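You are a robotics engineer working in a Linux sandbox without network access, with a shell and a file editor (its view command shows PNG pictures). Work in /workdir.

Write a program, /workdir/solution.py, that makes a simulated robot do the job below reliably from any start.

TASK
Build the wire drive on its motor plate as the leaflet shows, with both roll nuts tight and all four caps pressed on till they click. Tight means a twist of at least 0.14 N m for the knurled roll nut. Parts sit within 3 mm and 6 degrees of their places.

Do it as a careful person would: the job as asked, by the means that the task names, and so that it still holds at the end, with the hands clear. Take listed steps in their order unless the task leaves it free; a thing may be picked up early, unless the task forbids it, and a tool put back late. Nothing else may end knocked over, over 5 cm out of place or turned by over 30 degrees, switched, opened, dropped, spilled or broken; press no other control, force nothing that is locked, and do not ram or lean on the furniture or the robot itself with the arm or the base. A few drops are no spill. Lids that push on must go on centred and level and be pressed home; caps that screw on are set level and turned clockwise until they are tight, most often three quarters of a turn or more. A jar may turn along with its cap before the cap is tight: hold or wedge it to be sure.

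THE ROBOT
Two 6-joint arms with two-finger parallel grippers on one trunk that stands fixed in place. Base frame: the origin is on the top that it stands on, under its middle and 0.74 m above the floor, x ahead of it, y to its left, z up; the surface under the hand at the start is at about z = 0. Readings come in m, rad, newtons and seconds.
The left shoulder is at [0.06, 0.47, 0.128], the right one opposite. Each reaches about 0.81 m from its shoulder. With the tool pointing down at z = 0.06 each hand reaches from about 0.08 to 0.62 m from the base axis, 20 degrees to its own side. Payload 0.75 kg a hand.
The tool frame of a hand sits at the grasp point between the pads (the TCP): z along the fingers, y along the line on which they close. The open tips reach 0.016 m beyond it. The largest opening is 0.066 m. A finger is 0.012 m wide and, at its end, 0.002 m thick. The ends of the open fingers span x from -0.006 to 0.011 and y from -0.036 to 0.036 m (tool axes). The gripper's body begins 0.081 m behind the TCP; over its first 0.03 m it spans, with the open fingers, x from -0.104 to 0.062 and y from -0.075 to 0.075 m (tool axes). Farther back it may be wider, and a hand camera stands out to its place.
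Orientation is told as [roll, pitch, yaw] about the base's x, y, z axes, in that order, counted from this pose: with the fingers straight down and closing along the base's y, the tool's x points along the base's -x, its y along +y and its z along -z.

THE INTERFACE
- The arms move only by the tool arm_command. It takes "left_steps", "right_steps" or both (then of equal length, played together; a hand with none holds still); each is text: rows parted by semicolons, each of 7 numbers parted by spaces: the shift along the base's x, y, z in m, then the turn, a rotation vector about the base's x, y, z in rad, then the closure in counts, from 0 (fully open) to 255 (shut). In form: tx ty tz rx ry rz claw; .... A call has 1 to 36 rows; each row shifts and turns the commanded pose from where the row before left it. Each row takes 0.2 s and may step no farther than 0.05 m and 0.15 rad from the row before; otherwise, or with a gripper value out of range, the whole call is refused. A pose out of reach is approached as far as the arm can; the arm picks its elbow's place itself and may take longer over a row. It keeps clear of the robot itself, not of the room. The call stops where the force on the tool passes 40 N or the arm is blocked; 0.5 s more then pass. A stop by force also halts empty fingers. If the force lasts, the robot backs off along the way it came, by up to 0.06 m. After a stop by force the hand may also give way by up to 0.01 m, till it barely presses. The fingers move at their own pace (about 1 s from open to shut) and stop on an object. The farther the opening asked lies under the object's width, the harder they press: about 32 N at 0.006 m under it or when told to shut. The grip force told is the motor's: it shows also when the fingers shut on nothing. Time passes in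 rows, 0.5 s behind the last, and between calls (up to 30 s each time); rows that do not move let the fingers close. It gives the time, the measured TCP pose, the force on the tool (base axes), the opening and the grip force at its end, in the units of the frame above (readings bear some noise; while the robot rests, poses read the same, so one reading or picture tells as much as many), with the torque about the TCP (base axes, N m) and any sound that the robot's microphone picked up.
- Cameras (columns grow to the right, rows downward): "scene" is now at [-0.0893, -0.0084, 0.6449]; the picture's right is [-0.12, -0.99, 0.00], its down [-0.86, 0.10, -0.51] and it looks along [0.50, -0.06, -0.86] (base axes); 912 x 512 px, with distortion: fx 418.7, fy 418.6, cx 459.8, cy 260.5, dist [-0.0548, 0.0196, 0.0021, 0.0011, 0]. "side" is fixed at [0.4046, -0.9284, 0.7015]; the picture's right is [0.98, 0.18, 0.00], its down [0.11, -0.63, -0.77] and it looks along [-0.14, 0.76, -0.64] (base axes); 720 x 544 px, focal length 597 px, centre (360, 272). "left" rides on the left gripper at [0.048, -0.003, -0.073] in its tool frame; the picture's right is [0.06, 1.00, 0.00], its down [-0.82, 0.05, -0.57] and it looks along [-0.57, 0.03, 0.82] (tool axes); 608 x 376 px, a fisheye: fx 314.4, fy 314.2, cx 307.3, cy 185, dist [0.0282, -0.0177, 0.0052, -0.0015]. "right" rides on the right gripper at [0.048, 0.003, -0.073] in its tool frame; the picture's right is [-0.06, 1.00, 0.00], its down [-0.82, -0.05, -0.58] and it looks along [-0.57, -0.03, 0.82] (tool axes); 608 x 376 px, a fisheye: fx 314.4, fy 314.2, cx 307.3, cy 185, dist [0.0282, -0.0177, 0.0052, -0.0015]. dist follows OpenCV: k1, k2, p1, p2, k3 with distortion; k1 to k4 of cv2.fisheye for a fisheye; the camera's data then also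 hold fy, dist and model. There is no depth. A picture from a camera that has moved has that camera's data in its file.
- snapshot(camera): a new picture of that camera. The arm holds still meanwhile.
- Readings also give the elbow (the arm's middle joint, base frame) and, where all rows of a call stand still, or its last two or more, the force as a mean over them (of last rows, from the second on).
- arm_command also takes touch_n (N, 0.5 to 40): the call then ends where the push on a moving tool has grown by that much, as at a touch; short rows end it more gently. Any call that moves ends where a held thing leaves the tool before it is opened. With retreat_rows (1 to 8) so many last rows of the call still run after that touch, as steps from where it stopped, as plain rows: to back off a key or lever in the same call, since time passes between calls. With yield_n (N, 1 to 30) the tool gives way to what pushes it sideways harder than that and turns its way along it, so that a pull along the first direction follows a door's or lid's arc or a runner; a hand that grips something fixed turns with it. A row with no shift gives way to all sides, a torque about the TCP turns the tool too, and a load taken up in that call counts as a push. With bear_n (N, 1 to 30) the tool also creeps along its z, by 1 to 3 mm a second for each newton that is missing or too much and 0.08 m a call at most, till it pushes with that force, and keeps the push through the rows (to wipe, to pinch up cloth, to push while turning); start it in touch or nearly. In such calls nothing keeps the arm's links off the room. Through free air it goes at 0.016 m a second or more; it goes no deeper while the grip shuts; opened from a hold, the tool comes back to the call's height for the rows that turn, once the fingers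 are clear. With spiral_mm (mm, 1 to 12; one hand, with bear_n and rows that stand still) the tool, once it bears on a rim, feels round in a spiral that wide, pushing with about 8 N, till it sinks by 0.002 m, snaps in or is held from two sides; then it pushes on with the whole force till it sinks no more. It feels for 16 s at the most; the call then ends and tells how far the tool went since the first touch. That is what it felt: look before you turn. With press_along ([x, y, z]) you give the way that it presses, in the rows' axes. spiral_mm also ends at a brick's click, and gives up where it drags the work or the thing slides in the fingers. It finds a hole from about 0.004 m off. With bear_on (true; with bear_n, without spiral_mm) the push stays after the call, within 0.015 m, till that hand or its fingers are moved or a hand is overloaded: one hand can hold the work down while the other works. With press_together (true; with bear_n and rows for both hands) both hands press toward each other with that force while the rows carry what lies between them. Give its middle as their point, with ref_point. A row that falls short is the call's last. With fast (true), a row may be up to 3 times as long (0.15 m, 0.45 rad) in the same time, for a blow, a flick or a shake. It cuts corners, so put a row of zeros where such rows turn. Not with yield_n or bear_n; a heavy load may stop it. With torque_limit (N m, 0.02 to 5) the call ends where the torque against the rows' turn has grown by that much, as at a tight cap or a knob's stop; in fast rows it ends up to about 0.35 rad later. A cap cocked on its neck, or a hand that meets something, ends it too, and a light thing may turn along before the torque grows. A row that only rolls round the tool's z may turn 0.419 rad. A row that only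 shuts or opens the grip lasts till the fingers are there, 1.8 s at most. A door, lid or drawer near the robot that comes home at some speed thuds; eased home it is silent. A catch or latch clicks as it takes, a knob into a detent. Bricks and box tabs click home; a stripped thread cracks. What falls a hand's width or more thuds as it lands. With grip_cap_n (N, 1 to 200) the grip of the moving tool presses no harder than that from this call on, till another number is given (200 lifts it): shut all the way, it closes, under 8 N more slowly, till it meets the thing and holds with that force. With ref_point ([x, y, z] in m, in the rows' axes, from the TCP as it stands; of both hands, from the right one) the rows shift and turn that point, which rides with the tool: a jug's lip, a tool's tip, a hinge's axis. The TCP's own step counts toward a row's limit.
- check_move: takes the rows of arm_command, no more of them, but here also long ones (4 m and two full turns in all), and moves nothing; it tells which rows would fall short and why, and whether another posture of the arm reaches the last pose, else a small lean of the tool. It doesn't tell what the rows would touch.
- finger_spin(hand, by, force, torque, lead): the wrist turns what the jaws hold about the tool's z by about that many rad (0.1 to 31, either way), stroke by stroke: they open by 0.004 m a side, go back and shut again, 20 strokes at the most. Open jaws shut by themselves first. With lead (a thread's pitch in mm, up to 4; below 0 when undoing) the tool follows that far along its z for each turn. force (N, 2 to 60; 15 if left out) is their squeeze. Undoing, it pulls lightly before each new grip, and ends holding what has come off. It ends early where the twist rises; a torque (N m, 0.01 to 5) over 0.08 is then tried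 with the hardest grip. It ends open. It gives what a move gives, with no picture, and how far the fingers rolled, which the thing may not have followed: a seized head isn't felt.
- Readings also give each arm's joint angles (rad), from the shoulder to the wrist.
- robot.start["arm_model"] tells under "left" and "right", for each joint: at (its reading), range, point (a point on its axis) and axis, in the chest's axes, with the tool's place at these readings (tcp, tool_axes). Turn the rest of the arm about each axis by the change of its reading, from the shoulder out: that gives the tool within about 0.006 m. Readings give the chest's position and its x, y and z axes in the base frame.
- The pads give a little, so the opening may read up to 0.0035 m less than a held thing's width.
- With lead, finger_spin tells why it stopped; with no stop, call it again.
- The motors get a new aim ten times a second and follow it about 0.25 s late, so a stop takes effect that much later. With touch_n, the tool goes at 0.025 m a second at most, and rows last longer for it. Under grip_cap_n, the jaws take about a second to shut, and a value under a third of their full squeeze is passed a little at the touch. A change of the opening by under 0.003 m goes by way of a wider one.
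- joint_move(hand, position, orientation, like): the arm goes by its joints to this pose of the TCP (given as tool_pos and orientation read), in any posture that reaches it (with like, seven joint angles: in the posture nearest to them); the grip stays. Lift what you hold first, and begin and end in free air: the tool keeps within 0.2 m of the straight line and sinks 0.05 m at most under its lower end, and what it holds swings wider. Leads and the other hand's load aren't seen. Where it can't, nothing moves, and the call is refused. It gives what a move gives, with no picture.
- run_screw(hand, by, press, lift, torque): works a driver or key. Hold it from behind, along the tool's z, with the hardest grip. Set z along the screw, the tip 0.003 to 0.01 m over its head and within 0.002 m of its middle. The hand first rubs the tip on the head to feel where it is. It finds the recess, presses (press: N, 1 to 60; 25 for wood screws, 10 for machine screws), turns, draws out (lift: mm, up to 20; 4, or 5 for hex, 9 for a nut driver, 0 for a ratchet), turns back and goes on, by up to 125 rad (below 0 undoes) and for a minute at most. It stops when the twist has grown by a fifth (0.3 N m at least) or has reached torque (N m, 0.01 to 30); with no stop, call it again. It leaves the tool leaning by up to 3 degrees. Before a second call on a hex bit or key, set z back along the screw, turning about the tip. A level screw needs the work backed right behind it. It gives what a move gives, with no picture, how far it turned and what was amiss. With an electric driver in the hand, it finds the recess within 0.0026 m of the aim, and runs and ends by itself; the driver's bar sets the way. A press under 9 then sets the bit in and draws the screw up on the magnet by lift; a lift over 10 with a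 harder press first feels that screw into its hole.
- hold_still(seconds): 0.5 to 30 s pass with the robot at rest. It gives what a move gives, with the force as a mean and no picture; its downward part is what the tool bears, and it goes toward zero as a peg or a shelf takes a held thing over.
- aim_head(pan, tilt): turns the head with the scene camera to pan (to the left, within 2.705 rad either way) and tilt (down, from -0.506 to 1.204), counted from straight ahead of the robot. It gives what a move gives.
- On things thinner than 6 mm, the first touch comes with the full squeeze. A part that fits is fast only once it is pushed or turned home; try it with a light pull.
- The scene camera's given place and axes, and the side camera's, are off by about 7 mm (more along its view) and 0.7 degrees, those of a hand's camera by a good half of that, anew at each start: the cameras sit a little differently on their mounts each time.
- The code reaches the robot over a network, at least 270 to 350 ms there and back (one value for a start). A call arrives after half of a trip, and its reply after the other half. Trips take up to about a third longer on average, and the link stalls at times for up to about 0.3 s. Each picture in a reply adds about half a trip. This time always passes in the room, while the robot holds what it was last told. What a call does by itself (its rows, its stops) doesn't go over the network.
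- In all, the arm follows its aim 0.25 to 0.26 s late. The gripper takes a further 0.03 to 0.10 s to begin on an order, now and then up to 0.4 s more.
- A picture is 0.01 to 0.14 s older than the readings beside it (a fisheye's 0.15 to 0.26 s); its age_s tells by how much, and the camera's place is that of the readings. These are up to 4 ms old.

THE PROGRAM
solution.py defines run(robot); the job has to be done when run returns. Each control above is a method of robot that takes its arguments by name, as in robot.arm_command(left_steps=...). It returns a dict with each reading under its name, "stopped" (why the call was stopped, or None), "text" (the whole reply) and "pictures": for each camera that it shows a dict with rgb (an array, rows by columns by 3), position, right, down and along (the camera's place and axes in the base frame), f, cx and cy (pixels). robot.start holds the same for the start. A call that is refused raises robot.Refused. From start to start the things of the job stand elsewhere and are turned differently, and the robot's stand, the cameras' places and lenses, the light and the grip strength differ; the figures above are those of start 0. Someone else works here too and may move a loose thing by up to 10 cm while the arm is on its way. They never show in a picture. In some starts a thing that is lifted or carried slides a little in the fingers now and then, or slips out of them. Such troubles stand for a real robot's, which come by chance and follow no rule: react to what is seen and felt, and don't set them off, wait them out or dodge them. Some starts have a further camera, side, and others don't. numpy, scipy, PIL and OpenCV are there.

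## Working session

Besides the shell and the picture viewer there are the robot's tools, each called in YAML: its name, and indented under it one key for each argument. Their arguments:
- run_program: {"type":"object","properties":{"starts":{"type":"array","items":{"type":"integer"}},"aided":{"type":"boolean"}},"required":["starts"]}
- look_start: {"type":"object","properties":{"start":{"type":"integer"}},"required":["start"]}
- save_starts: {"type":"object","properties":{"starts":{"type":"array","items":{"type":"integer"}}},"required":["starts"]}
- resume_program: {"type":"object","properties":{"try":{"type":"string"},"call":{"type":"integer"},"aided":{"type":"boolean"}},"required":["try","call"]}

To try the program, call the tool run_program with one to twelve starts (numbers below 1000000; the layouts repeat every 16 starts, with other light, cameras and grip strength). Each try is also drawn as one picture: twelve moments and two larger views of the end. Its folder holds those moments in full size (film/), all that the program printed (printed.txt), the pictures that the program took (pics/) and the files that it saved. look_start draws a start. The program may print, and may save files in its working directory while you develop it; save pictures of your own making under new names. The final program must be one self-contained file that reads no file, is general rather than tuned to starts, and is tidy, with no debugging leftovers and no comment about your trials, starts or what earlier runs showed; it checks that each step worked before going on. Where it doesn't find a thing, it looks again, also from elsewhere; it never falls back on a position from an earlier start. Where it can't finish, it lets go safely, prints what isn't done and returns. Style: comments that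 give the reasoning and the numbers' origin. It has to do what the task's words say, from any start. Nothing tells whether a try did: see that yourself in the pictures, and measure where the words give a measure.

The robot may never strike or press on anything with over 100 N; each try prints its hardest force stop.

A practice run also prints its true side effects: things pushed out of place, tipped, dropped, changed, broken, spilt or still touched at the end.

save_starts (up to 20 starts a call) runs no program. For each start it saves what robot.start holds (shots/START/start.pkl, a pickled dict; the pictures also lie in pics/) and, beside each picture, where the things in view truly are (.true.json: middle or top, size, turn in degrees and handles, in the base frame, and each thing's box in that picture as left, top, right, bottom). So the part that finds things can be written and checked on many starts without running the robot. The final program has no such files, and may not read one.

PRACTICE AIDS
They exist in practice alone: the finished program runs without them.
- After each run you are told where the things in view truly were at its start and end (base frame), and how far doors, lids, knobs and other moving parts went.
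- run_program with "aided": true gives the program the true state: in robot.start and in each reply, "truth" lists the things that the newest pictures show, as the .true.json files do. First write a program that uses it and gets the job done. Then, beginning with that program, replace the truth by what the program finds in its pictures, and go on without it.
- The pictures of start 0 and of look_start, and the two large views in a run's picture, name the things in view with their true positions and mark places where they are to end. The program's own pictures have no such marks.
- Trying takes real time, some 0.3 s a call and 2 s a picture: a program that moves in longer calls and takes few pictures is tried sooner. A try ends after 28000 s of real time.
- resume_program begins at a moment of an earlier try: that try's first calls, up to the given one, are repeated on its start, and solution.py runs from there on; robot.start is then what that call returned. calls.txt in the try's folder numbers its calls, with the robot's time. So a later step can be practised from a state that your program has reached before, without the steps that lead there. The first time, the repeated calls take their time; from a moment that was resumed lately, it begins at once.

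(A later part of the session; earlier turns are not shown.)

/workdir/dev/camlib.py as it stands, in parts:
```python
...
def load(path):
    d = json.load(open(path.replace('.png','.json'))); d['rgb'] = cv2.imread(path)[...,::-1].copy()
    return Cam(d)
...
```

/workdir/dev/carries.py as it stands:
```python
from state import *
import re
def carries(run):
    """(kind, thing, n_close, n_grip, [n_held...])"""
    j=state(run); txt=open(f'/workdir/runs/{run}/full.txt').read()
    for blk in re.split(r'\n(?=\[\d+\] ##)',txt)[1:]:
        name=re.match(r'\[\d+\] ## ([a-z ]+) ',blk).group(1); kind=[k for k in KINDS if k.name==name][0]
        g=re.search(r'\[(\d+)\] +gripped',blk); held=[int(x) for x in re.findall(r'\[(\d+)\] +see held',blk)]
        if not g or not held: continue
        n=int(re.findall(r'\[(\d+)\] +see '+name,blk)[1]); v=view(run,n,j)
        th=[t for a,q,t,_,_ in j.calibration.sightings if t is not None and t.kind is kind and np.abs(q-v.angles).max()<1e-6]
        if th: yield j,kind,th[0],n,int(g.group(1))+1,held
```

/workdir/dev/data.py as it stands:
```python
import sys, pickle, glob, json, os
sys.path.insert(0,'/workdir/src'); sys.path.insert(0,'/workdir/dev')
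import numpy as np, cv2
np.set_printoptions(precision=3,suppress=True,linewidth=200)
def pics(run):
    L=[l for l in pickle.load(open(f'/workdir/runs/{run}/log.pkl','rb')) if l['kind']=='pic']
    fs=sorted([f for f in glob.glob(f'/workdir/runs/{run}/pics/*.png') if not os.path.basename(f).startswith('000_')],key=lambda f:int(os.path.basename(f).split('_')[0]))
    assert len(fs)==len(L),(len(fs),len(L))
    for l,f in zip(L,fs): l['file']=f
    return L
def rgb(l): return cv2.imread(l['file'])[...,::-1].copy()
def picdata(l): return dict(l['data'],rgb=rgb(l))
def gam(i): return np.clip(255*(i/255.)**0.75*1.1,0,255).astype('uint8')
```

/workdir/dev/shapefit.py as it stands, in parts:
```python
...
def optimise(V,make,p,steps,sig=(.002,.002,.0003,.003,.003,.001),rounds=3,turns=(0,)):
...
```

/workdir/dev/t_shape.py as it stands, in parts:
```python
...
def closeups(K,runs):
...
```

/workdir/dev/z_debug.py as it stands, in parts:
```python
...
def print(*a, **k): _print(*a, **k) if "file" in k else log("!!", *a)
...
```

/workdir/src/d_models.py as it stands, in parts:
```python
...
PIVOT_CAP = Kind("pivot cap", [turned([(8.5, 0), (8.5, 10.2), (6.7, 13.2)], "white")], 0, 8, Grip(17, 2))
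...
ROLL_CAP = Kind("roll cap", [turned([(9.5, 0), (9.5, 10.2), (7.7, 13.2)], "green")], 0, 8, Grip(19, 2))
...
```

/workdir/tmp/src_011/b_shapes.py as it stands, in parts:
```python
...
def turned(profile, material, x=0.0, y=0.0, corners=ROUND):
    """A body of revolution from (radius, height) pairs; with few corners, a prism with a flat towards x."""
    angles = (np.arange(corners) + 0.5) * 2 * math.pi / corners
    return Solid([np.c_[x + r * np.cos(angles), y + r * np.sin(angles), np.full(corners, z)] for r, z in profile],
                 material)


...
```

View /workdir/tmp/a.png

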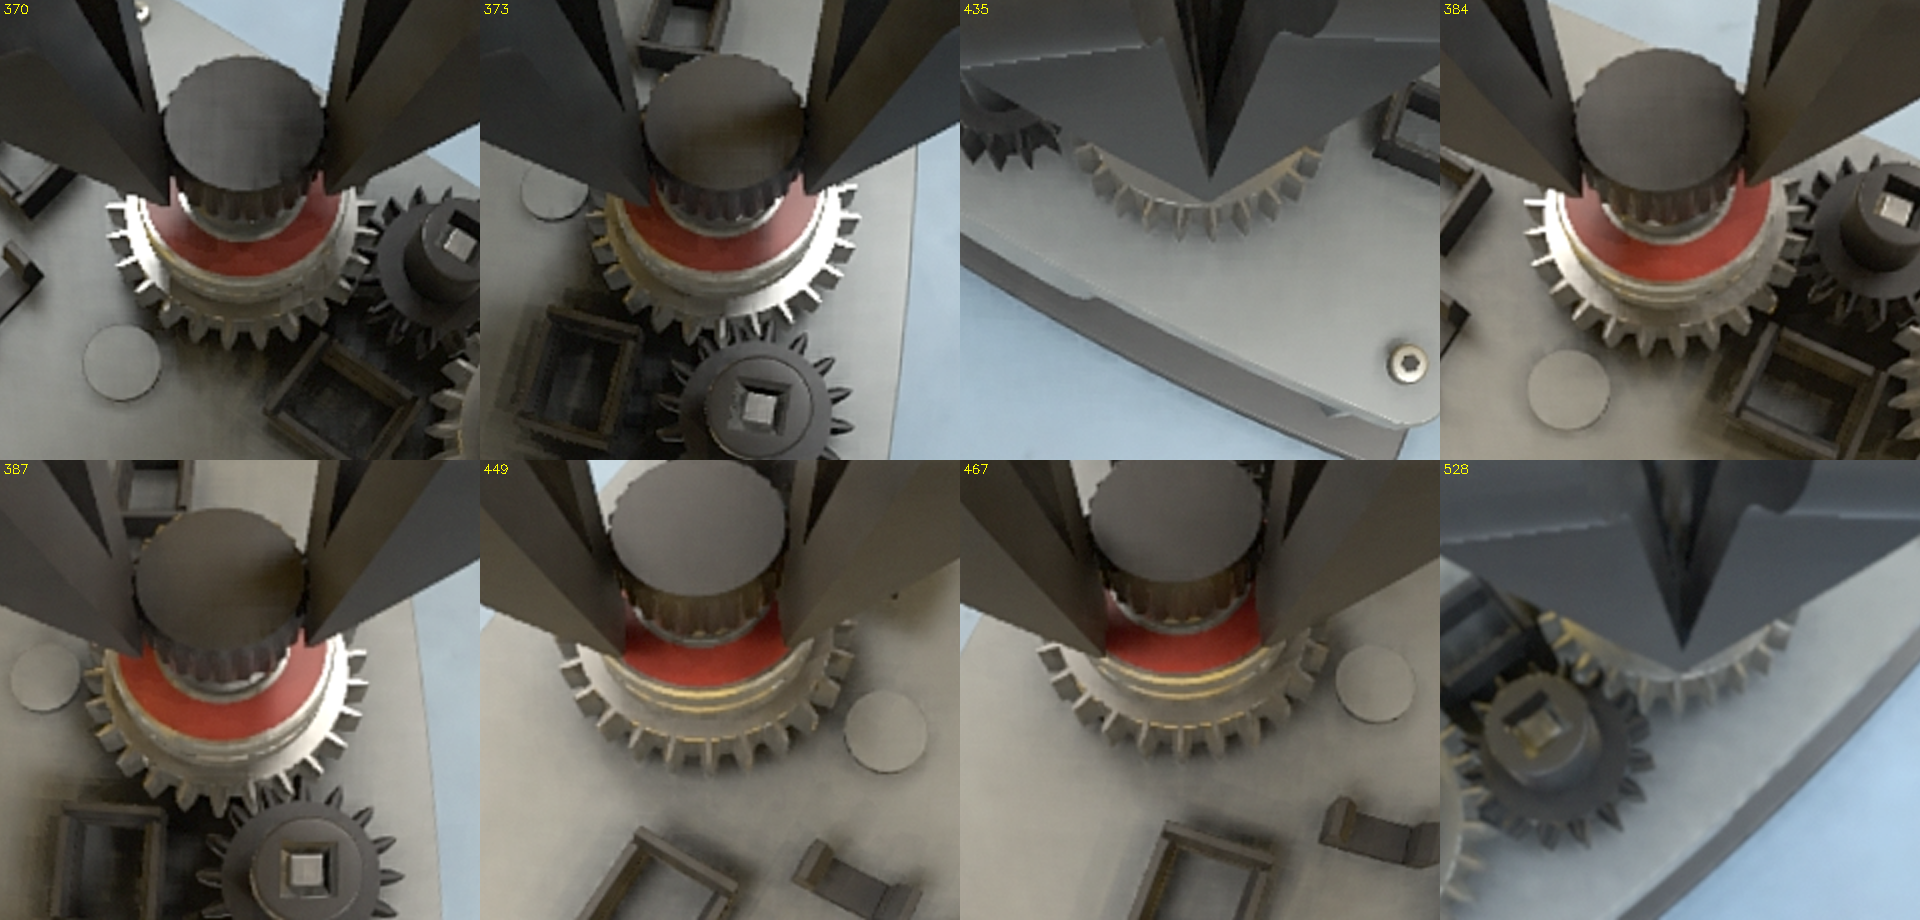

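```bash
cd /workdir; cat src/j_scout.py; sed -n 110,189p src/h_planning.py; cat runs/012_start2/printed.txt | tail -20
```

```text
from i_finding import *


# ----------------------------------------------------------------------------------------------
# Getting about and getting to know the bench
# ----------------------------------------------------------------------------------------------

def level(frame, height):
    return pose((*frame[:2, 3], height), rot_z(yaw_of(frame)))


class Scout:
    """Moves the arms through free air and keeps track of where everything is."""

    def __init__(self, robot):
        self.robot = robot
        self.arms = [Arm(robot, side) for side in ("left", "right")]
        self.calibration = Calibration(self.arms)
        self.bench = Bench(self.arms)
        self.lookouts = self.load = self.last_seen = None
        self.random = np.random.default_rng(0)
        self.glimpses = []                     # places of blobs that could not be made out

    @staticmethod
    def rest_pose(arm):
        return pose(arm.kinematics.shoulder * (1, 1, 0) + (0.24, 0, 0.24), FINGERS_DOWN)

    def travel(self, arm, goal):
        """Goes to a pose in free air, once the other arm is out of the way."""
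        room = self.bench.room()
        for other in self.arms:
            if other is not arm and abs(other.angles[0]) > 0.3:
                other.follow(route(other, room, self.rest_pose(other)))
        arm.follow(route(arm, room, goal, self.load and (self.load.kind.shape, self.load.frame)))

    def head_picture(self, pan, tilt):
        self.robot.aim_head(pan=pan, tilt=tilt)
        return Picture(self.robot.snapshot(camera="scene")["pictures"]["scene"])

    def find_fixtures(self):
        for arm in self.arms:
            # Nothing is known yet, so each hand is first drawn in at its height and only then swung aside.
            rest = arm.angles_for(self.rest_pose(arm))
            drawn_in = np.r_[arm.angles[0], rest[1:5], arm.angles[5]]
            arm.follow(between(arm.angles, drawn_in) + between(drawn_in, rest))
        for pan, tilt in ((0, 0.95), (0.4, 0.95), (-0.4, 0.95), (0, 1.2)):
            picture = self.head_picture(pan, tilt)
            fit = find_plate(picture)
            log("plate", round(fit.score, 2), np.round((picture.told @ fit.frame)[:3, 3], 3))  # dev
            if fit.score > 0.55:
                self.bench.plate = Thing(None, level(picture.told @ fit.frame, PLATE_HEIGHT))
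                self.bench.leaflet = find_leaflet(picture, self.bench.plate.frame @ inverse(fit.frame),
                                                  self.bench.plate.frame)
                return
        raise Setback("the motor plate is not in sight")

    def sight_fingers(self, view):
        fit = find_fingers(view)
        show("fingers", view, fit)  # dev
        if fit.score > 0.78:
            self.calibration.add(view.arm, view.angles, None, fit, 0.06)

    def sight_plate(self, view, others=()):
        plate = self.bench.plate
        known = sum(arm is view.arm and thing is plate for arm, _, thing, _, _ in self.calibration.sightings)
        others = view.fingers() + list(others)
        if known >= 3:
            expected, prior = view.expect(plate.frame, 0.002, 0.002, 0.002, 0.01, 0.01, 0.01)
            fit = fit_edges(view.picture, self.bench.assembly(), expected, prior, others, search=10)
        else:
            # The wrist may be rolled by several degrees, which no shift of the outline makes up for.
            expected, prior = view.expect(plate.frame, 0.012, 0.012, 0.004, 0.01, 0.01, 0.02)
            fit = Fit(expected)
            for turn in (0, -0.06, 0.06, -0.12, 0.12, -0.18, 0.18):
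                if fit.score < 0.6:
                    rough = fit_edges(view.picture, self.bench.assembly(), expected @ pose(rotation=rot_z(turn)), prior,
                                      others, search=80, widths=(6, 4))
                    fine = fit_edges(view.picture, self.bench.assembly(), rough.frame, prior, others, search=8,
                                     widths=(5, 3, 1.2))
                    fit = max(fit, fine, key=lambda option: option.score)
        show("plate", view, fit, expected)  # dev
        if fit.score > 0.52 and fit.count > 150:
            self.calibration.add(view.arm, view.angles, plate, fit, 0.1)
            return fit.frame
        return None

    def viewpoint(self, arm, target, yaw, lean, distance):
        """A pose from which the hand looks at a point; it leans out further where the arm falls short."""
        outward = target - arm.kinematics.shoulder
        heading = rot_z(math.atan2(outward[1], outward[0]))
        room = self.bench.room()
        for more in np.r_[0, 10, -10, 20, -20, 30, 40, 50, 60] * DEG:
            turn = heading @ rot_y(lean[0] - more) @ rot_x(lean[1]) @ rot_z(yaw) @ FINGERS_DOWN
            sight_line = apply(arm.mount, unit([0, -0.25, 1]) * distance)      # just past the fingertips
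            tool = pose(target - turn @ sight_line, turn)
            if arm.angles_for(tool, 0.2) is not None and min(room.gaps(tool, arm.OPEN)) > 0.028 and tool[2, 3] > 0.07:
                return tool
        return None

    def calibrate(self, arm):
        """Looks at the own fingers and then at the plate from several sides."""
        sightings = 0
        for number, (yaw, pitch, roll) in enumerate(np.array(
                [(0, 0, 0), (-60, 0, 15), (-130, 0, 0), (-20, -25, -15), (60, 5, -15), (130, -10, 10), (20, 20, 0)]) * DEG):
            tool = self.viewpoint(arm, apply(self.bench.plate.frame, (0.015, 0, 0)), yaw, (pitch, roll), 0.215)
            if tool is None:
                continue
            arm.opening = (66, 66, 45, 66, 55, 35, 66)[number] * MM
            self.travel(arm, tool)
            view = View(arm)
            self.sight_fingers(view)
            sightings += self.sight_plate(view) is not None
        log("calibrated", arm.side, sightings, np.round(arm.errors * 1000), np.round(np.sqrt(np.diag(arm.doubt)) * 1000, 1), np.round(self.bench.plate.frame[:3, 3], 4))  # dev
        if sightings < 3:
            raise Setback("the %s hand's camera doesn't make out the plate" % arm.side)

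    def sight_part(self, view, part, doubt):
        """Fits a part at rest that is thought to lie within about `doubt` of its place."""
        expected, prior = view.expect(part.frame, doubt, doubt, 0.002, 0.01, 0.01, 0.1 if part.kind.period else 0.001)
        reach = int(np.clip(2.5 * doubt * view.picture.focal[0] / np.linalg.norm(expected[:3, 3]), 6, 70))
        others = view.fingers() + view.seen(self.bench.bodies(but=part))
        turns = [0] if doubt < 0.005 or not part.kind.period else np.array([0, -1, 1]) * min(0.12, part.kind.period / 3)
        fit = max((fit_edges(view.picture, [(part.kind.shape, np.eye(4))], expected @ pose(rotation=rot_z(turn)), prior,
                             others, search=reach, widths=(4, 2.5, 1.2)) for turn in turns), key=lambda fit: fit.score)
        show(part.kind.name, view, fit, expected)  # dev
        if fit.score < 0.4:
            return False
        part.move_to(view.camera @ fit.frame)
        self.calibration.add(view.arm, view.angles, part, fit, part.kind.size)
        return True

    def note(self, view):
        """Brings the list of loose parts up to date with what a view shows."""
        scan, loose = Scan(view, self.bench), self.bench.loose
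        kinds = [kind for kind in KINDS if self.bench.to_fit(kind)]
        covered = {part: scan.under(part) for part in loose}
        for part, (share, blob) in covered.items():
            if share > 0.8 and not blob and np.linalg.norm(part.frame[:3, 3] - scan.camera[:3, 3]) < 0.35:
                log("gone", part.kind.name, np.round(part.frame[:2, 3], 3))  # dev
                loose.remove(part)
        for blob in scan.blobs:
            part, fit = scan.identify(blob, kinds)
            known = [old for old in loose if covered.get(old, (0, 0))[1] == blob or np.linalg.norm(old.middle - part.middle) < 0.016]
            if len(known) > 1 or (known and covered.get(known[0], (0, 0))[0] < 0.6):
                continue
            score = part.score
            if known:
                # What a better view has shown counts for a part's being what it was.
                old_score, old_fit = scan.weigh(blob, known[0])
                if old_score + 0.05 + 0.3 * max(known[0].score - old_score, 0) > score:
                    part, fit, score = known[0], old_fit, old_score
                    part.score = max(part.score, score)
            if score < (0.36 if blob in scan.cut else 0.3):
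                if not known:
                    self.glimpses.append(scan.places[blob])
                continue
            if part not in loose:
                log("found", part.kind.name, np.round(part.frame[:2, 3], 3), "%.2f" % score, "cut" * (blob in scan.cut), ["%s %.2f" % (old.kind.name, old.score) for old in known])  # dev
                loose[:] = [other for other in loose if other not in known] + [part]
            if score > 0.45 and np.linalg.norm(fit.frame[:3, 3]) < 0.36:
                self.calibration.add(view.arm, view.angles, part, fit, part.kind.size)

    def look_from(self, arm, tool):
        arm.opening = arm.OPEN
        try:
            self.travel(arm, tool)
        except Setback as setback:
            print("Setback:", setback)
        self.note(View(arm))

    def survey(self, kinds, near=None):
        """Looks over the table till all parts of these kinds are known, beginning `near` a place."""
        def done():
            return all(len(self.bench.lying(kind)) >= self.bench.to_fit(kind) for kind in kinds)

        poses, shown = self.lookouts.poses, self.lookouts.shown
        unseen = np.ones(shown.shape[1])
        if near is not None:
            unseen += 100 * np.exp(-np.sum(np.square((self.lookouts.patches - near)[:, :2] / 0.09), axis=1))
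        arm = None
        while not done() and (shown @ unseen).max() > 3:
            efforts = [1 + 3 * (other is not arm) + 0.2 * np.abs(other.kinematics.solve(tool) - other.angles).max()
                       for other, tool in poses]
            best = np.argmax(shown @ unseen / efforts)
            arm, tool = poses[best]
            unseen[shown[best]] = 0
            self.look_from(arm, tool)
            log("survey", arm.side, len(self.bench.loose))  # dev
        visited = []
        for place in self.glimpses[::-1]:
            others = np.array([part.middle for part in self.bench.loose] + visited + [9 * UP])
            if not done() and np.linalg.norm(others - place, axis=1).min() > 0.03:
                visited.append(place)
                arm = min(self.arms, key=lambda arm: np.linalg.norm(arm.kinematics.shoulder - place))
                tool = self.viewpoint(arm, place, self.random.uniform(-2, 2), (0, 0), 0.2)
                if tool is not None:
                    self.look_from(arm, tool)
                    log("glimpse", np.round(place, 3), len(self.bench.loose))  # dev
        self.glimpses = []
    # From a free spot, the arm that reaches the seat best can take the part upright and at any yaw.
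    grip = part.kind.grips[0]
    onward = {arm: min(seating.best(arm, Grasp(grip, yaw, 0.0))[0] for yaw in grip.yaws) + 2.0 for arm in arms}
    if picks[0][0] + min(onward.values()) < best.cost:
        spots, costs = free_spots(room, np.linalg.norm((part.kind.shape.corners - grip.point)[:, :2], axis=1).max())
        reaches = {arm: np.linalg.norm(spots - arm.kinematics.shoulder[:2], axis=1) for arm in arms}
        costs = costs + 3 * np.linalg.norm(spots - part.frame[:2, 3], axis=1) + 3 * np.linalg.norm(spots - seat[:2, 3], axis=1)
        costs = costs + np.min([onward[arm] + np.interp(reach, [0.18, 0.28, 0.52, 0.575, 0.58], [3, 0, 0, 1, 50])
                                for arm, reach in reaches.items()], axis=0)
        for giver in arms:
            handy = np.argsort(costs + np.interp(reaches[giver], [0.18, 0.28, 0.52, 0.575, 0.66], [3, 0, 0, 1, 6]))[:12]
            for cost, arm, grasp in [pick for pick in picks if pick[1] is giver][:12]:
                for i, yaw in ((i, yaw) for i in handy for yaw in np.arange(0, 360, 30) * DEG):
                    if cost + costs[i] >= best.cost:
                        continue
                    goal = pose((*spots[i], 0), rot_z(yaw))
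                    total = cost + costs[i] + posture_cost(arm, goal @ grasp.frame, 0.035)
                    if total < best.cost:
                        total += crowding_cost(room, goal @ grasp.frame, grasp.grip.wide, 4 * MM)
                    if total < best.cost:
                        best = Plan(total, arm, grasp, goal, False)
    if best.arm is None:
        raise Setback("no way found to bring the %s to its seat" % part.kind.name)
    return best


def climb(arm, tool, height):
    """Joint angles that raise the tool to a height, as straight up as the arm's reach allows."""
    path = []
    inward = unit((arm.kinematics.shoulder - tool[:3, 3]) * (1, 1, 0))
    while tool[2, 3] < height - 1e-4:
        tool = shifted(tool, min(0.025, height - tool[2, 3]) * UP)
        for _ in range(12):
            angles = arm.angles_for(tool, 0.0)
            if angles is not None and angles[2] > 0.4:
                break
            tool = shifted(tool, 5 * MM * inward)
        else:
            break
        path.append(angles)
    return path


def between(first, second):
    count = max(1, math.ceil(np.max(np.abs(second - first) / (0.08, 0.08, 0.12, 0.14, 0.12, 0.135))))
    return [first + (second - first) * (i + 1) / count for i in range(count)]


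def route(arm, room, goal, load=None):
    """Joint angles from here to a pose: up, across and down, higher and closer in only where that is needed.

    `load` is the held shape and its pose in the tool's axes.
    """
    end = arm.reach(goal)

    def drawn_in(angles, radius):
        tool = arm.tool_at(angles)
        outward = (tool[:3, 3] - arm.kinematics.shoulder) * (1, 1, 0)
        reach = np.linalg.norm(outward)
        result = arm.angles_for(shifted(tool, outward * (np.clip(reach, 0.22, radius) / reach - 1)), 0.0)
        return angles if result is None else result

    def least_gap(path):
        tools = [arm.tool_at(angles) for angles in path]
        return min(min(*room.gaps(tool, arm.opening), room.gap_of(load[0], tool @ load[1]) if load else 1.0)
                   for tool in tools)

    options = []
    for height, radius in grid([0.17, 0.24, 0.32], [0.7, 0.45, 0.33, 0.23]):
        up, down = [arm.angles] + climb(arm, arm.tool, height), [end] + climb(arm, goal, height)
        corners = [up[-1], drawn_in(up[-1], radius), drawn_in(down[-1], radius), down[-1]]
        across = [angles for first, second in zip(corners, corners[1:]) if np.abs(second - first).max() > 1e-4
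                  for angles in between(first, second)] or [down[-1]]
        options.append((least_gap(across), up[1:] + across + down[-2::-1]))
        if options[-1][0] > 18 * MM:
            break
    gap, path = max(options, key=lambda option: option[0])
    if gap < 4 * MM:
        raise Setback("the %s arm has no clear way" % arm.side)
    return path
t=1797 real=1388 cpu=146
```

```bash
cd /workdir; for s in 0 2 5 6; do echo == $s; grep -E 'see seated' runs/012_start$s/full.txt | sed 's/ *see seated//' | cut -c1-120; done; grep -h -E 'push [0-9]|heard' runs/012_start*/full.txt | cut -c1-100
```

```text
== 0
[134] motor pinion 0.71 316 [-0.1 -0.1 -1.2 -3.8 -0.4 -3.3]
[175] drive gear 0.55 469 [-0.   0.1 -0.1 -1.2  1.1  3.6]
[227] drive gear 0.52 413 [-0.5 -0.  -0.1  5.6 14.2 45.9]
[273] feed roll 0.81 171 [-0.  -0.2 -0.3  2.7 -0.2  0. ]
[321] feed roll 0.78 169 [ 0.2 -0.7 -0.4 10.1  3.1  0. ]
[391] roll nut 0.79 77 [ 0.   0.1  5.   0.4  3.7 -0. ]
[484] roll nut 0.62 77 [ 0.   0.1  3.  -4.8 -1.   0. ]
[547] outlet guide 0.87 83 [  0.   -0.6   0.5  11.9   7.3 -15.1]
[650] middle guide 0.74 91 [ -0.    0.5   0.5 -15.2   2.6  18.9]
[688] inlet guide 0.88 84 [ -0.1   0.7   1.3 -18.1   3.1  -4.1]
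[728] yellow pressure arm 0.85 258 [-0.1  0.4  0.3 -2.8 13.2 -0.6]
[801] orange pressure arm 0.82 191 [-0.1  0.2  0.1 -6.3 13.1 -0.3]
[842] pivot cap 0.84 86 [ 0.1  0.4  2.  -9.7 -3.  -0. ]
[886] pivot cap 0.79 73 [-0.4 -0.2  0.   1.7 -0.3  0. ]
[924] pressure roll 0.83 147 [-0.4  0.4  0.2 -1.2  7.5 -0. ]
[964] pressure roll 0.80 145 [ -0.2   1.   -0.2 -14.6   2.5  -0. ]
[999] roll cap 0.71 79 [-1.  -0.5  2.9  1.3 -3.3 -0. ]
[1041] roll cap 0.69 78 [-0.9  0.3  3.  -1.6 -5.6 -0. ]
[1082] spring tensioner 0.79 232 [ 0.9 -0.3 -1.3 23.  26.6 -5.8]
[1125] spring tensioner 0.85 228 [ 0.4 -0.1 -0.8 12.8 23.1 -2.9]
== 2
[131] motor pinion 0.67 315 [ 0.1  0.1 -1.3 -1.5 -7.  -4.2]
[174] drive gear 0.62 444 [  0.2   0.1  -2.2  -0.3 -17.2  28.7]
[260] drive gear 0.70 464 [-0.1  0.1 -1.   0.3 -1.8 -2.1]
[305] feed roll 0.85 172 [-0.   0.4 -0.5 -5.7  2.2 -0. ]
[351] feed roll 0.82 167 [-0.2  0.1 -0.4  0.3 -4.7 -0. ]
[473] roll nut 0.71 76 [-0.2  0.2  0.1 -0.7 -0.4 -0. ]
[540] roll nut 0.78 72 [ 0.2 -0.2  3.1 -0.8  2.5  0. ]
[575] outlet guide 0.74 102 [  0.3   0.5  -0.7 -14.4   2.6  -7.2]
[611] middle guide 0.80 91 [-0.1 -0.5  0.3 10.8  7.2 -6.2]
[646] inlet guide 0.91 85 [-0.1  0.4  0.4 -8.4  3.   1.9]
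[699] yellow pressure arm 0.83 325 [0.4 0.6 0.8 6.7 3.9 4.3]
[740] orange pressure arm 0.83 250 [  0.1   0.2   0.3   9.9 -11.2  -2.9]
[781] pivot cap 0.80 77 [-0.3  0.   0.5  3.6 -0.2 -0. ]
[825] pivot cap 0.83 81 [-0.3  0.   0.1  4.4  0.9  0. ]
[869] pressure roll 0.81 152 [-0.4 -0.7 -0.4  8.5 -6.6 -0. ]
[913] pressure roll 0.85 146 [-0.7  0.2  0.8 11.1 -6.9  0. ]
[951] roll cap 0.73 77 [-0.5 -0.9  2.9  5.9 -3.8 -0. ]
[986] roll cap 0.73 80 [-1.   0.5  2.9 -1.7 -4.3 -0. ]
[1022] spring tensioner 0.81 228 [ 0.5 -0.2 -1.3 24.7 20.2 -4.5]
[1061] spring tensioner 0.82 226 [ -0.    0.4  -0.9 -18.5  18.8   5.9]
== 5
[172] motor pinion 0.65 296 [ 0.2 -0.6 -1.3 -0.8 -2.  25.5]
[218] drive gear 0.64 477 [ 0.1 -0.1 -1.1 -4.3 -4.9  0.6]
[256] drive gear 0.62 443 [-0.   0.2 -1.  -2.6 -3.4  3.4]
[299] feed roll 0.83 171 [ 0.1  0.3 -0.5 -6.8 -2.4 -0. ]
[335] feed roll 0.81 167 [ 0.3 -0.  -0.4 -5.2  8.4  0. ]
[459] roll nut 0.76 76 [ 0.1 -0.2 -0.3  4.2  2.5 -0. ]
[560] roll nut 0.74 77 [ 0.2  0.2  1.3 -1.1  0.7 -0. ]
[594] outlet guide 0.75 102 [  0.3   0.3  -1.  -11.1   3.8   0.5]
[630] middle guide 0.83 96 [-0.  -0.2  0.4  5.6  7.3 -4.6]
[675] inlet guide 0.84 84 [-0.1  0.3  0.1 -5.6 -4.7 35. ]
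[718] yellow pressure arm 0.79 338 [  0.1   0.1  -1.  -19.2   2.8   3.5]
[757] orange pressure arm 0.83 289 [ 0.1 -0.5  0.   1.5 -0.7  2.4]
[793] pivot cap 0.80 79 [-0.2 -0.2 -1.  -6.7 -0.1 -0. ]
[833] pivot cap 0.79 73 [-0.1  0.2  0.2 -3.9  3.1 -0. ]
[874] pressure roll 0.90 145 [-0.4  0.5  0.5 -2.3  7.   0. ]
[949] pressure roll 0.85 145 [ -0.9   0.2   0.8 -12.8  -4.6   0. ]
[985] roll cap 0.77 79 [-0.5 -0.5  1.4  1.3  1.2  0. ]
[1034] roll cap 0.64 74 [-0.5  0.1  1.6 -5.1 -7.   0. ]
[1073] spring tensioner 0.79 228 [  0.5   0.2  -1.  -29.5  26.4   5.1]
[1114] spring tensioner 0.81 193 [  0.3   0.4  -1.4 -17.8  -3.8   5.9]
== 6
[187] motor pinion 0.66 314 [-0.2  0.3 -1.5  2.1 -7.4 -5.5]
[227] drive gear 0.52 453 [ 0.   0.1 -0.3  9.4 -5.8 -1.5]
[299] drive gear 0.50 447 [ 0.2 -0.1 -0.7  9.9  2.4 -0.8]
[336] feed roll 0.78 171 [ 0.1 -0.2 -0.5  7.1  2.4 -0. ]
[429] feed roll 0.73 157 [-0.1 -0.2 -0.7 -1.6  1.2 -0. ]
[552] roll nut 0.80 76 [ 0.1  0.1 -0.1 -1.8 -1.6  0. ]
[651] roll nut 0.72 77 [-0.2 -0.1  3.6 -1.2 -2.9  0. ]
[684] outlet guide 0.84 85 [  0.1  -0.5   0.5  10.9   5.8 -16.4]
[720] middle guide 0.75 98 [  0.2   0.5   1.6 -14.2  -2.5  19.3]
[797] inlet guide 0.79 102 [-0.4 -0.8  0.8 21.4 -4.9 14.6]
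[841] yellow pressure arm 0.84 150 [-0.1  0.1 -0.3 -3.3 15.5  0.3]
[882] orange pressure arm 0.88 117 [ -0.2   0.3   0.2   1.8 -11.6  -3.7]
[921] pivot cap 0.78 79 [-0.3 -0.4  0.9 -4.7  1.9 -0. ]
[957] pivot cap 0.88 79 [ 0.2 -0.1 -0.2 -1.7 -4.2 -0. ]
[996] pressure roll 0.83 150 [ 0.7 -0.3 -0.4  0.9 10.1 -0. ]
[1066] pressure roll 0.82 144 [ -0.3  -0.1   0.7 -14.   -2.1  -0. ]
[1099] roll cap 0.69 79 [-1.  -0.2  2.   1.6 -0.3  0. ]
[1173] roll cap 0.74 79 [ 0.2 -0.9  3.6 -0.3  1.  -0. ]
[1215] spring tensioner 0.76 234 [ 0.9  0.4 -0.4 -6.3 32.2 -2.3]
[1286] spring tensioner 0.82 229 [  0.3   0.3  -0.9 -14.3  22.9  -2.2]
[836]       ~ arm_command heard: snap
[836]   push 2 [4.2 5.9 6.1] ['snap']
[838]       ~ arm_command heard: pop
[880]       ~ joint_move heard: snap
[992]       ~ joint_move heard: snap
[1033]   push 2 [-3.2  6.2  5.7] []
[1034]   push 4 [0.  0.6 9.9] []
[1035]       ~ arm_command heard: snap
[1035]   push 6 [-5.4 10.5  7.3] ['snap']
[774]   push 2 [-11.3 -16.9   2.1] []
[775]       ~ arm_command heard: snap
[775]   push 4 [ 6.9  9.1 16.2] ['snap']
[819]       ~ joint_move heard: snap
[944]       ~ joint_move heard: snap
[979]       ~ joint_move heard: snap
[786]       ~ joint_move heard: snap
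[827]       ~ arm_command heard: snap
[827]   push 2 [  3.3 -12.4  11.8] ['snap']
[978]       ~ joint_move heard: snap
[1028]       ~ joint_move heard: snap
[914]       ~ joint_move heard: snap
[951]       ~ joint_move heard: snap
[1092]       ~ joint_move heard: snap
[1166]       ~ joint_move heard: snap
```

```bash
cd /workdir/dev; cat t_shape.py; sed -n 1,60p shapefit.py; grep -h 'see roll cap' ../runs/012_start0/full.txt ../runs/012_start5/full.txt; sed -n '/^\[826\]/,/^\[843\]/p' ../runs/012_start0/full.txt | grep -v 'see plate'; python3 see.py 012_start0 999 1041 842 886 012_start5 985 996 1034 833 raw cols=4 k=2
```

```text
from carries import *
from shapefit import optimise
def closeups(K,runs):
    V=[]
    for run in runs:
        txt=open(f'/workdir/runs/{run}/full.txt').read()
        for j,kind,th,n,g,held in carries(run):
            if kind is K:
                ns=[int(x) for x in re.findall(r'\[(\d+)\] +see '+K.name,txt)]
                V+=[(view(run,m,j),th.frame) for m in (ns[ns.index(n)-1],n,g)]
    return V
if __name__=='__main__':
    V=closeups(FEED_ROLL,['011_start3','011_start4'])
    p,F=optimise(V,lambda r,h,r1,r2,r3:[disc(r,0,h,'steel'),disc(r1,10,h+.02,'red'),disc(r2,10,h+.04,'steel'),disc(r3,10,h+.06,'hole')],[19.7,12,18.5,11.9,10.5],[.2,0,.2,.2,.2])
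from state import *
def optimise(V,make,p,steps,sig=(.002,.002,.0003,.003,.003,.001),rounds=3,turns=(0,)):
    def score(p):
        sh=Shape(make(*p)); F=[max((fit_edges(v.picture,[(sh,np.eye(4))],inverse(v.camera)@f@pose(rotation=rot_z(a)),sure(*sig),v.fingers(),search=4) for a in turns),key=lambda f:f.score) for v,f in V]
        return np.mean([f.score for f in F]),F
    p=np.array(p,float); best,F=score(p); print('start',round(best,3))
    for r in range(rounds):
        for i,st in enumerate(steps):
            if not st: continue
            for sg in (1,-1):
                moved=False
                while True:
                    q=p.copy(); q[i]+=sg*st/(1+r); s,G=score(q)
                    if s<=best: break
                    p,best,F,moved=q,s,G,True
                if moved: break
        print(p.round(2),round(best,3))
    print(np.round([f.score for f in F],2))
    return p,F
[969]     see roll cap 0.80 80 [-1.2 -0.7  4.1 -0.5  1.1 -0.2]
[975]     see roll cap 0.89 79 [-2.1 -1.2  4.6 -0.3  0.1 -1.5]
[1004]     see roll cap 0.81 79 [-1.6  0.9  4.1  0.8 -1.7  0.6]
[1010]     see roll cap 0.80 74 [-1.5  1.2  2.  -0.4 -2.5  1.4]
[952]     see roll cap 0.78 80 [-0.3 -0.5  1.8 -0.3  1.1  0. ]
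[958]     see roll cap 0.89 80 [-0.1 -1.3  4.5  0.1  1.2  0.2]
[990]     see roll cap 0.78 79 [-1.9  1.8  4.8 -0.   0.1  0.2]
[996]     see roll cap 0.04 72 [-1.4  3.9 -1.3 -0.3 -0.5  2. ]
[1002]     see roll cap 0.75 78 [-1.7  1.7  4.4 -0.3  1.2  0.1]
[1008]     see roll cap 0.76 72 [-0.8  1.1  2.  -1.4  0.2  0.3]
```

View /workdir/tmp/a.png

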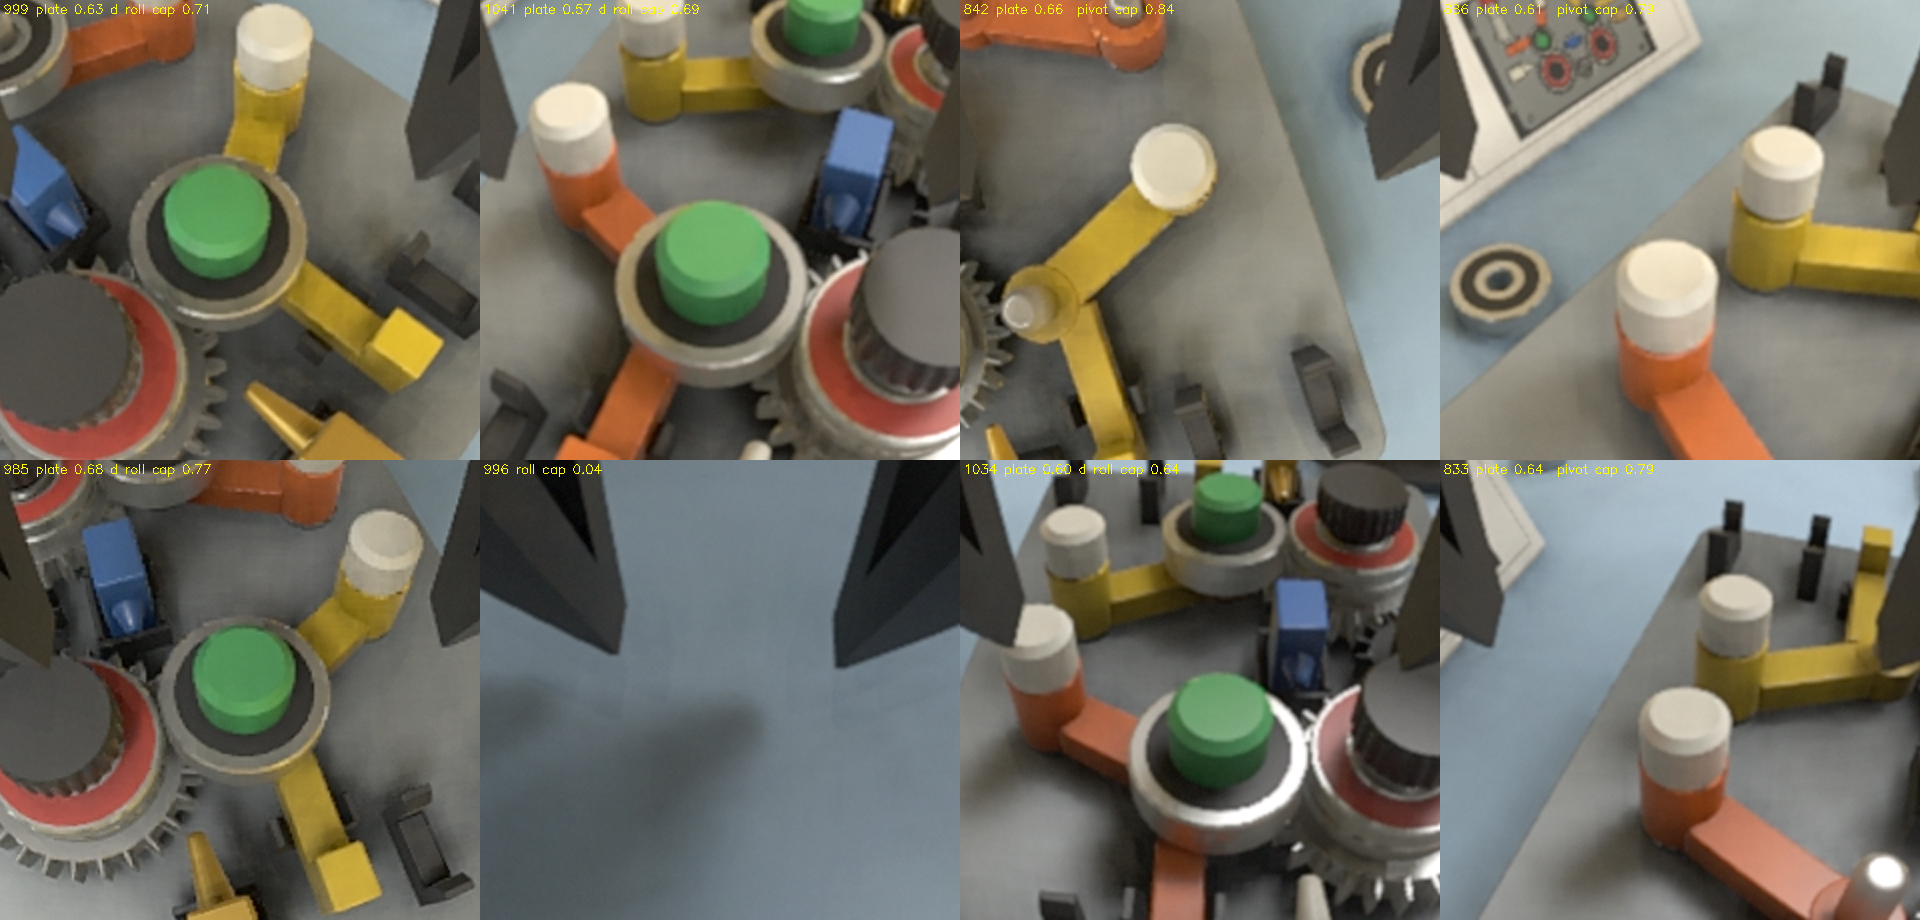

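```bash
cd /workdir/dev; awk -F'[][]' '$2>=828 && $2<=842' ../runs/012_start0/full.txt | grep -v 'see plate'; cat state.py carries.py; python3 - <<'E'
import pickle
D=pickle.load(open('/workdir/runs/012_start0/dbg.pkl','rb'))
for n in range(832,842):
    name,kw,r=D['tape'][n]
    s='right' if 'right' in str(kw) else 'left'
    print(n,name,r.get(s+'_tool_pos'),r.get(s+'_wrist_force'),r.get(s+'_moment'),r.get(s+'_gripper_width'))
E
```

```text
[828]     see held pivot cap 0.64 86 
[828]   over [-1.02 -2.38 -0.94] learnt [ 0.  -0.1 -0.2] bias [0. 0. 0.]
[831]     see held pivot cap 0.57 87 
[831]   over [0.02 0.25 1.57] learnt [-0.   0.   0.2] bias [0.9 2.  0.6]
[835]   lower [13.4 10.5  6.1  2.2  1.1] [ 4.4  7.5 10.2]
[836]       ~ arm_command heard: snap
[836]   push 2 [4.2 5.9 6.1] ['snap']
[838]       ~ arm_command heard: pop
[842]     see seated pivot cap 0.84 86 [ 0.1  0.4  2.  -9.7 -3.  -0. ]
[842] checkpoint 13
[842] ## pivot cap [0.276 0.234] left cost 5.3 lean -20 final t=1320 real=1049 cpu=127
from see import *
import l_job as J
from l_job import *
class Upk(pickle.Unpickler):
    def persistent_load(s,k): return None if k=='robot' else KINDS[int(k[1:])] if k[0]=='K' else getattr(J,k[1:])
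def state(run,k=None):
    if k is None: k=max(int(f.split('state')[-1][:-4]) for f in glob.glob(f'/workdir/runs/{run}/state*.pkl'))
    j=Upk(open(f'/workdir/runs/{run}/state{k}.pkl','rb')).load()[0]
    if len(j.arms[0].errors)==12:
        for a in j.arms: a.errors=np.r_[a.errors,np.zeros(5)]; a.shunned=[]
        j.calibration.solve()
    return j
def view(run,n,job):
    T=load(run)['tape']; s=T[n][1]['camera']; m=n
    while isinstance(T[m][2],str) or s+'_joint angles' not in T[m][2]: m-=1
    v=View.__new__(View); v.arm=job.arms[s=='right']; v.arm.sounds=[]; v.arm.take(T[m][2]); v.angles=v.arm.angles; v.width=v.arm.width
    v.picture=Picture(dict(T[n][2]['pictures'][s],rgb=cv2.imread(picfile(run,n))[...,::-1])); v.n=n; v.picture.n=n; return v
def truth(run,n):
    t=load(run)['tape'][n][2].get('truth') or []; return [u for u in (t['things'] if isinstance(t,dict) else t) if 'centre' in u]
def crop(v,p,r,size=250,fit=None):
    X=apply(inverse(v.camera),p); c=v.picture.project(X); k=size/(2*r*v.picture.focal[0]/np.linalg.norm(X))
    M=np.array([[-k,0,size/2+k*c[0]],[0,-k,size/2+k*c[1]]]); im=cv2.warpAffine(gam(v.picture.rgb[...,::-1]),M,(size,size),flags=cv2.INTER_CUBIC)
    if fit is not None and hasattr(fit,'outline'):
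        for q,ok in zip(v.picture.project(apply(fit.frame,fit.outline.points)),fit.found>0.4): cv2.circle(im,tuple(int(a) for a in np.rint((M[:,:2]@q+M[:,2])*16)),10,(0,255,0) if ok else (255,0,255),-1,cv2.LINE_AA,4)
    return im
def label(im,t,y=12): cv2.putText(im,t,(3,y),0,0.4,(0,0,0),2); cv2.putText(im,t,(3,y),0,0.4,(0,255,255)); return im
import builtins
builtins.log=lambda *a,**k:None; builtins.show=lambda *a,**k:None; builtins.tell_held=lambda *a:None
from state import *
import re
def carries(run):
    """(kind, thing, n_close, n_grip, [n_held...])"""
    j=state(run); txt=open(f'/workdir/runs/{run}/full.txt').read()
    for blk in re.split(r'\n(?=\[\d+\] ##)',txt)[1:]:
        name=re.match(r'\[\d+\] ## ([a-z ]+) ',blk).group(1); kind=[k for k in KINDS if k.name==name][0]
        g=re.search(r'\[(\d+)\] +gripped',blk); held=[int(x) for x in re.findall(r'\[(\d+)\] +see held',blk)]
        if not g or not held: continue
        n=int(re.findall(r'\[(\d+)\] +see '+name,blk)[1]); v=view(run,n,j)
        th=[t for a,q,t,_,_ in j.calibration.sightings if t is not None and t.kind is kind and np.abs(q-v.angles).max()<1e-6]
        if th: yield j,kind,th[0],n,int(g.group(1))+1,held
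832 joint_move [0.3384, -0.113, 0.124] [1.4, 2.8, 5.4] [-0.29, 0.05, -0.01] 0.0161
833 joint_move [0.3386, -0.1129, 0.1199] [0.8, 2.9, 5.6] [-0.34, 0.06, 0.0] 0.0161
834 joint_move [0.3384, -0.1131, 0.1157] [2.0, 2.2, 5.6] [-0.35, 0.09, -0.01] 0.0161
835 joint_move [0.3386, -0.1132, 0.114] [4.4, 7.5, 10.2] [-0.32, 0.22, -0.03] 0.0161
836 arm_command [0.3381, -0.1131, 0.1131] [4.2, 5.9, 6.1] [0.12, -0.03, -0.01] 0.0161
837 joint_move [0.338, -0.1131, 0.1131] [-2.7, -5.1, -7.0] [0.42, -0.26, 0.06] 0.0157
838 arm_command [0.3378, -0.1135, 0.1142] [-1.0, -0.8, -0.3] [0.11, -0.22, 0.05] 0.0238
839 arm_command [0.3364, -0.1146, 0.1337] [1.4, 1.2, -6.4] [0.34, -0.05, 0.02] 0.0238
840 joint_move [0.3371, -0.1158, 0.142] [0.5, -0.1, -6.4] [0.32, -0.09, 0.02] 0.0238
841 arm_command [0.3374, -0.1151, 0.1451] [4.3, 4.6, -3.6] [0.06, 0.05, -0.02] 0.0659
```

```bash
cd /workdir/dev; grep -h -A14 '## roll cap' ../runs/012_start*/full.txt | grep gripped | cut -c1-40; grep -h -A14 '## pivot cap' ../runs/012_start*/full.txt | grep gripped | cut -c1-40; cat > t_cap.py <<'E'
from t_shape import *
runs=['012_start0','012_start2','012_start5','012_start6']
for K,p,m in ((ROLL_CAP,[10,11,8.2,14],'green'),(PIVOT_CAP,[8.5,10.2,6.7,13.2],'white')):
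    V=closeups(K,runs)
    V=V[:24]
    p,F=optimise(V,lambda r,h,r1,h1:[turned([(r,0),(r,h),(r1,h1)],m)],p,[.2,.4,.2,.4])
E
time python3 t_cap.py
```

```text
[978]   gripped 18.7 off [ 0.1  0.  -0.2
[1013]   gripped 18.5 off [ 0.1 -0.2  0.
[927]   gripped 18.6 off [-0.4 -0.9  0.2
[965]   gripped 18.9 off [ 0.7  0.1  0.4
[961]   gripped 19.2 off [ 0.4 -0.4  0.3
[1011]   gripped 18.9 off [-0.4 -0.9  0.
[1078]   gripped 18.9 off [ 1.2 -0.5  0.
[1117]   gripped 18.9 off [ 0.4  0.2  0.
[1149]   gripped 18.7 off [-0.1 -0.   0.
[817]   gripped 16.1 off [ 0.6  0.5  0.1
[858]   gripped 15.6 off [ 0.2 -0.5  0.4
[758]   gripped 15.7 off [ 0.7 -0.2  1. 
[795]   gripped 16.2 off [ 0.6 -0.9  0.9
[769]   gripped 16.0 off [ 0.3  0.2 -0.1
[809]   gripped 16.0 off [ 0.8  0.   0.2
[894]   gripped 16.0 off [ 0.   0.2  1.1
[933]   gripped 16.0 off [ 0.5  1.   2.4
start 0.76
[ 9.8 11.4  8.  13.6] 0.823
[ 9.8 11.4  7.9 13.4] 0.826
[ 9.8  11.27  7.9  13.4 ] 0.83
[0.86 0.86 0.85 0.87 0.86 0.78 0.85 0.81 0.85 0.9  0.9  0.74 0.91 0.93 0.87 0.8  0.84 0.66 0.83 0.82 0.77 0.83 0.84 0.71]
start 0.717
[ 8.5 10.2  6.5 12.8] 0.733
[ 8.5 10.6  6.5 12.8] 0.742
[ 8.5 10.6  6.5 12.8] 0.742
[0.9  0.84 0.73 0.74 0.79 0.7  0.72 0.84 0.66 0.83 0.85 0.84 0.84 0.83 0.71 0.67 0.66 0.59 0.62 0.72 0.73 0.73 0.7  0.55]
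real	0m24.203s
user	0m23.572s
sys	0m0.648s
```

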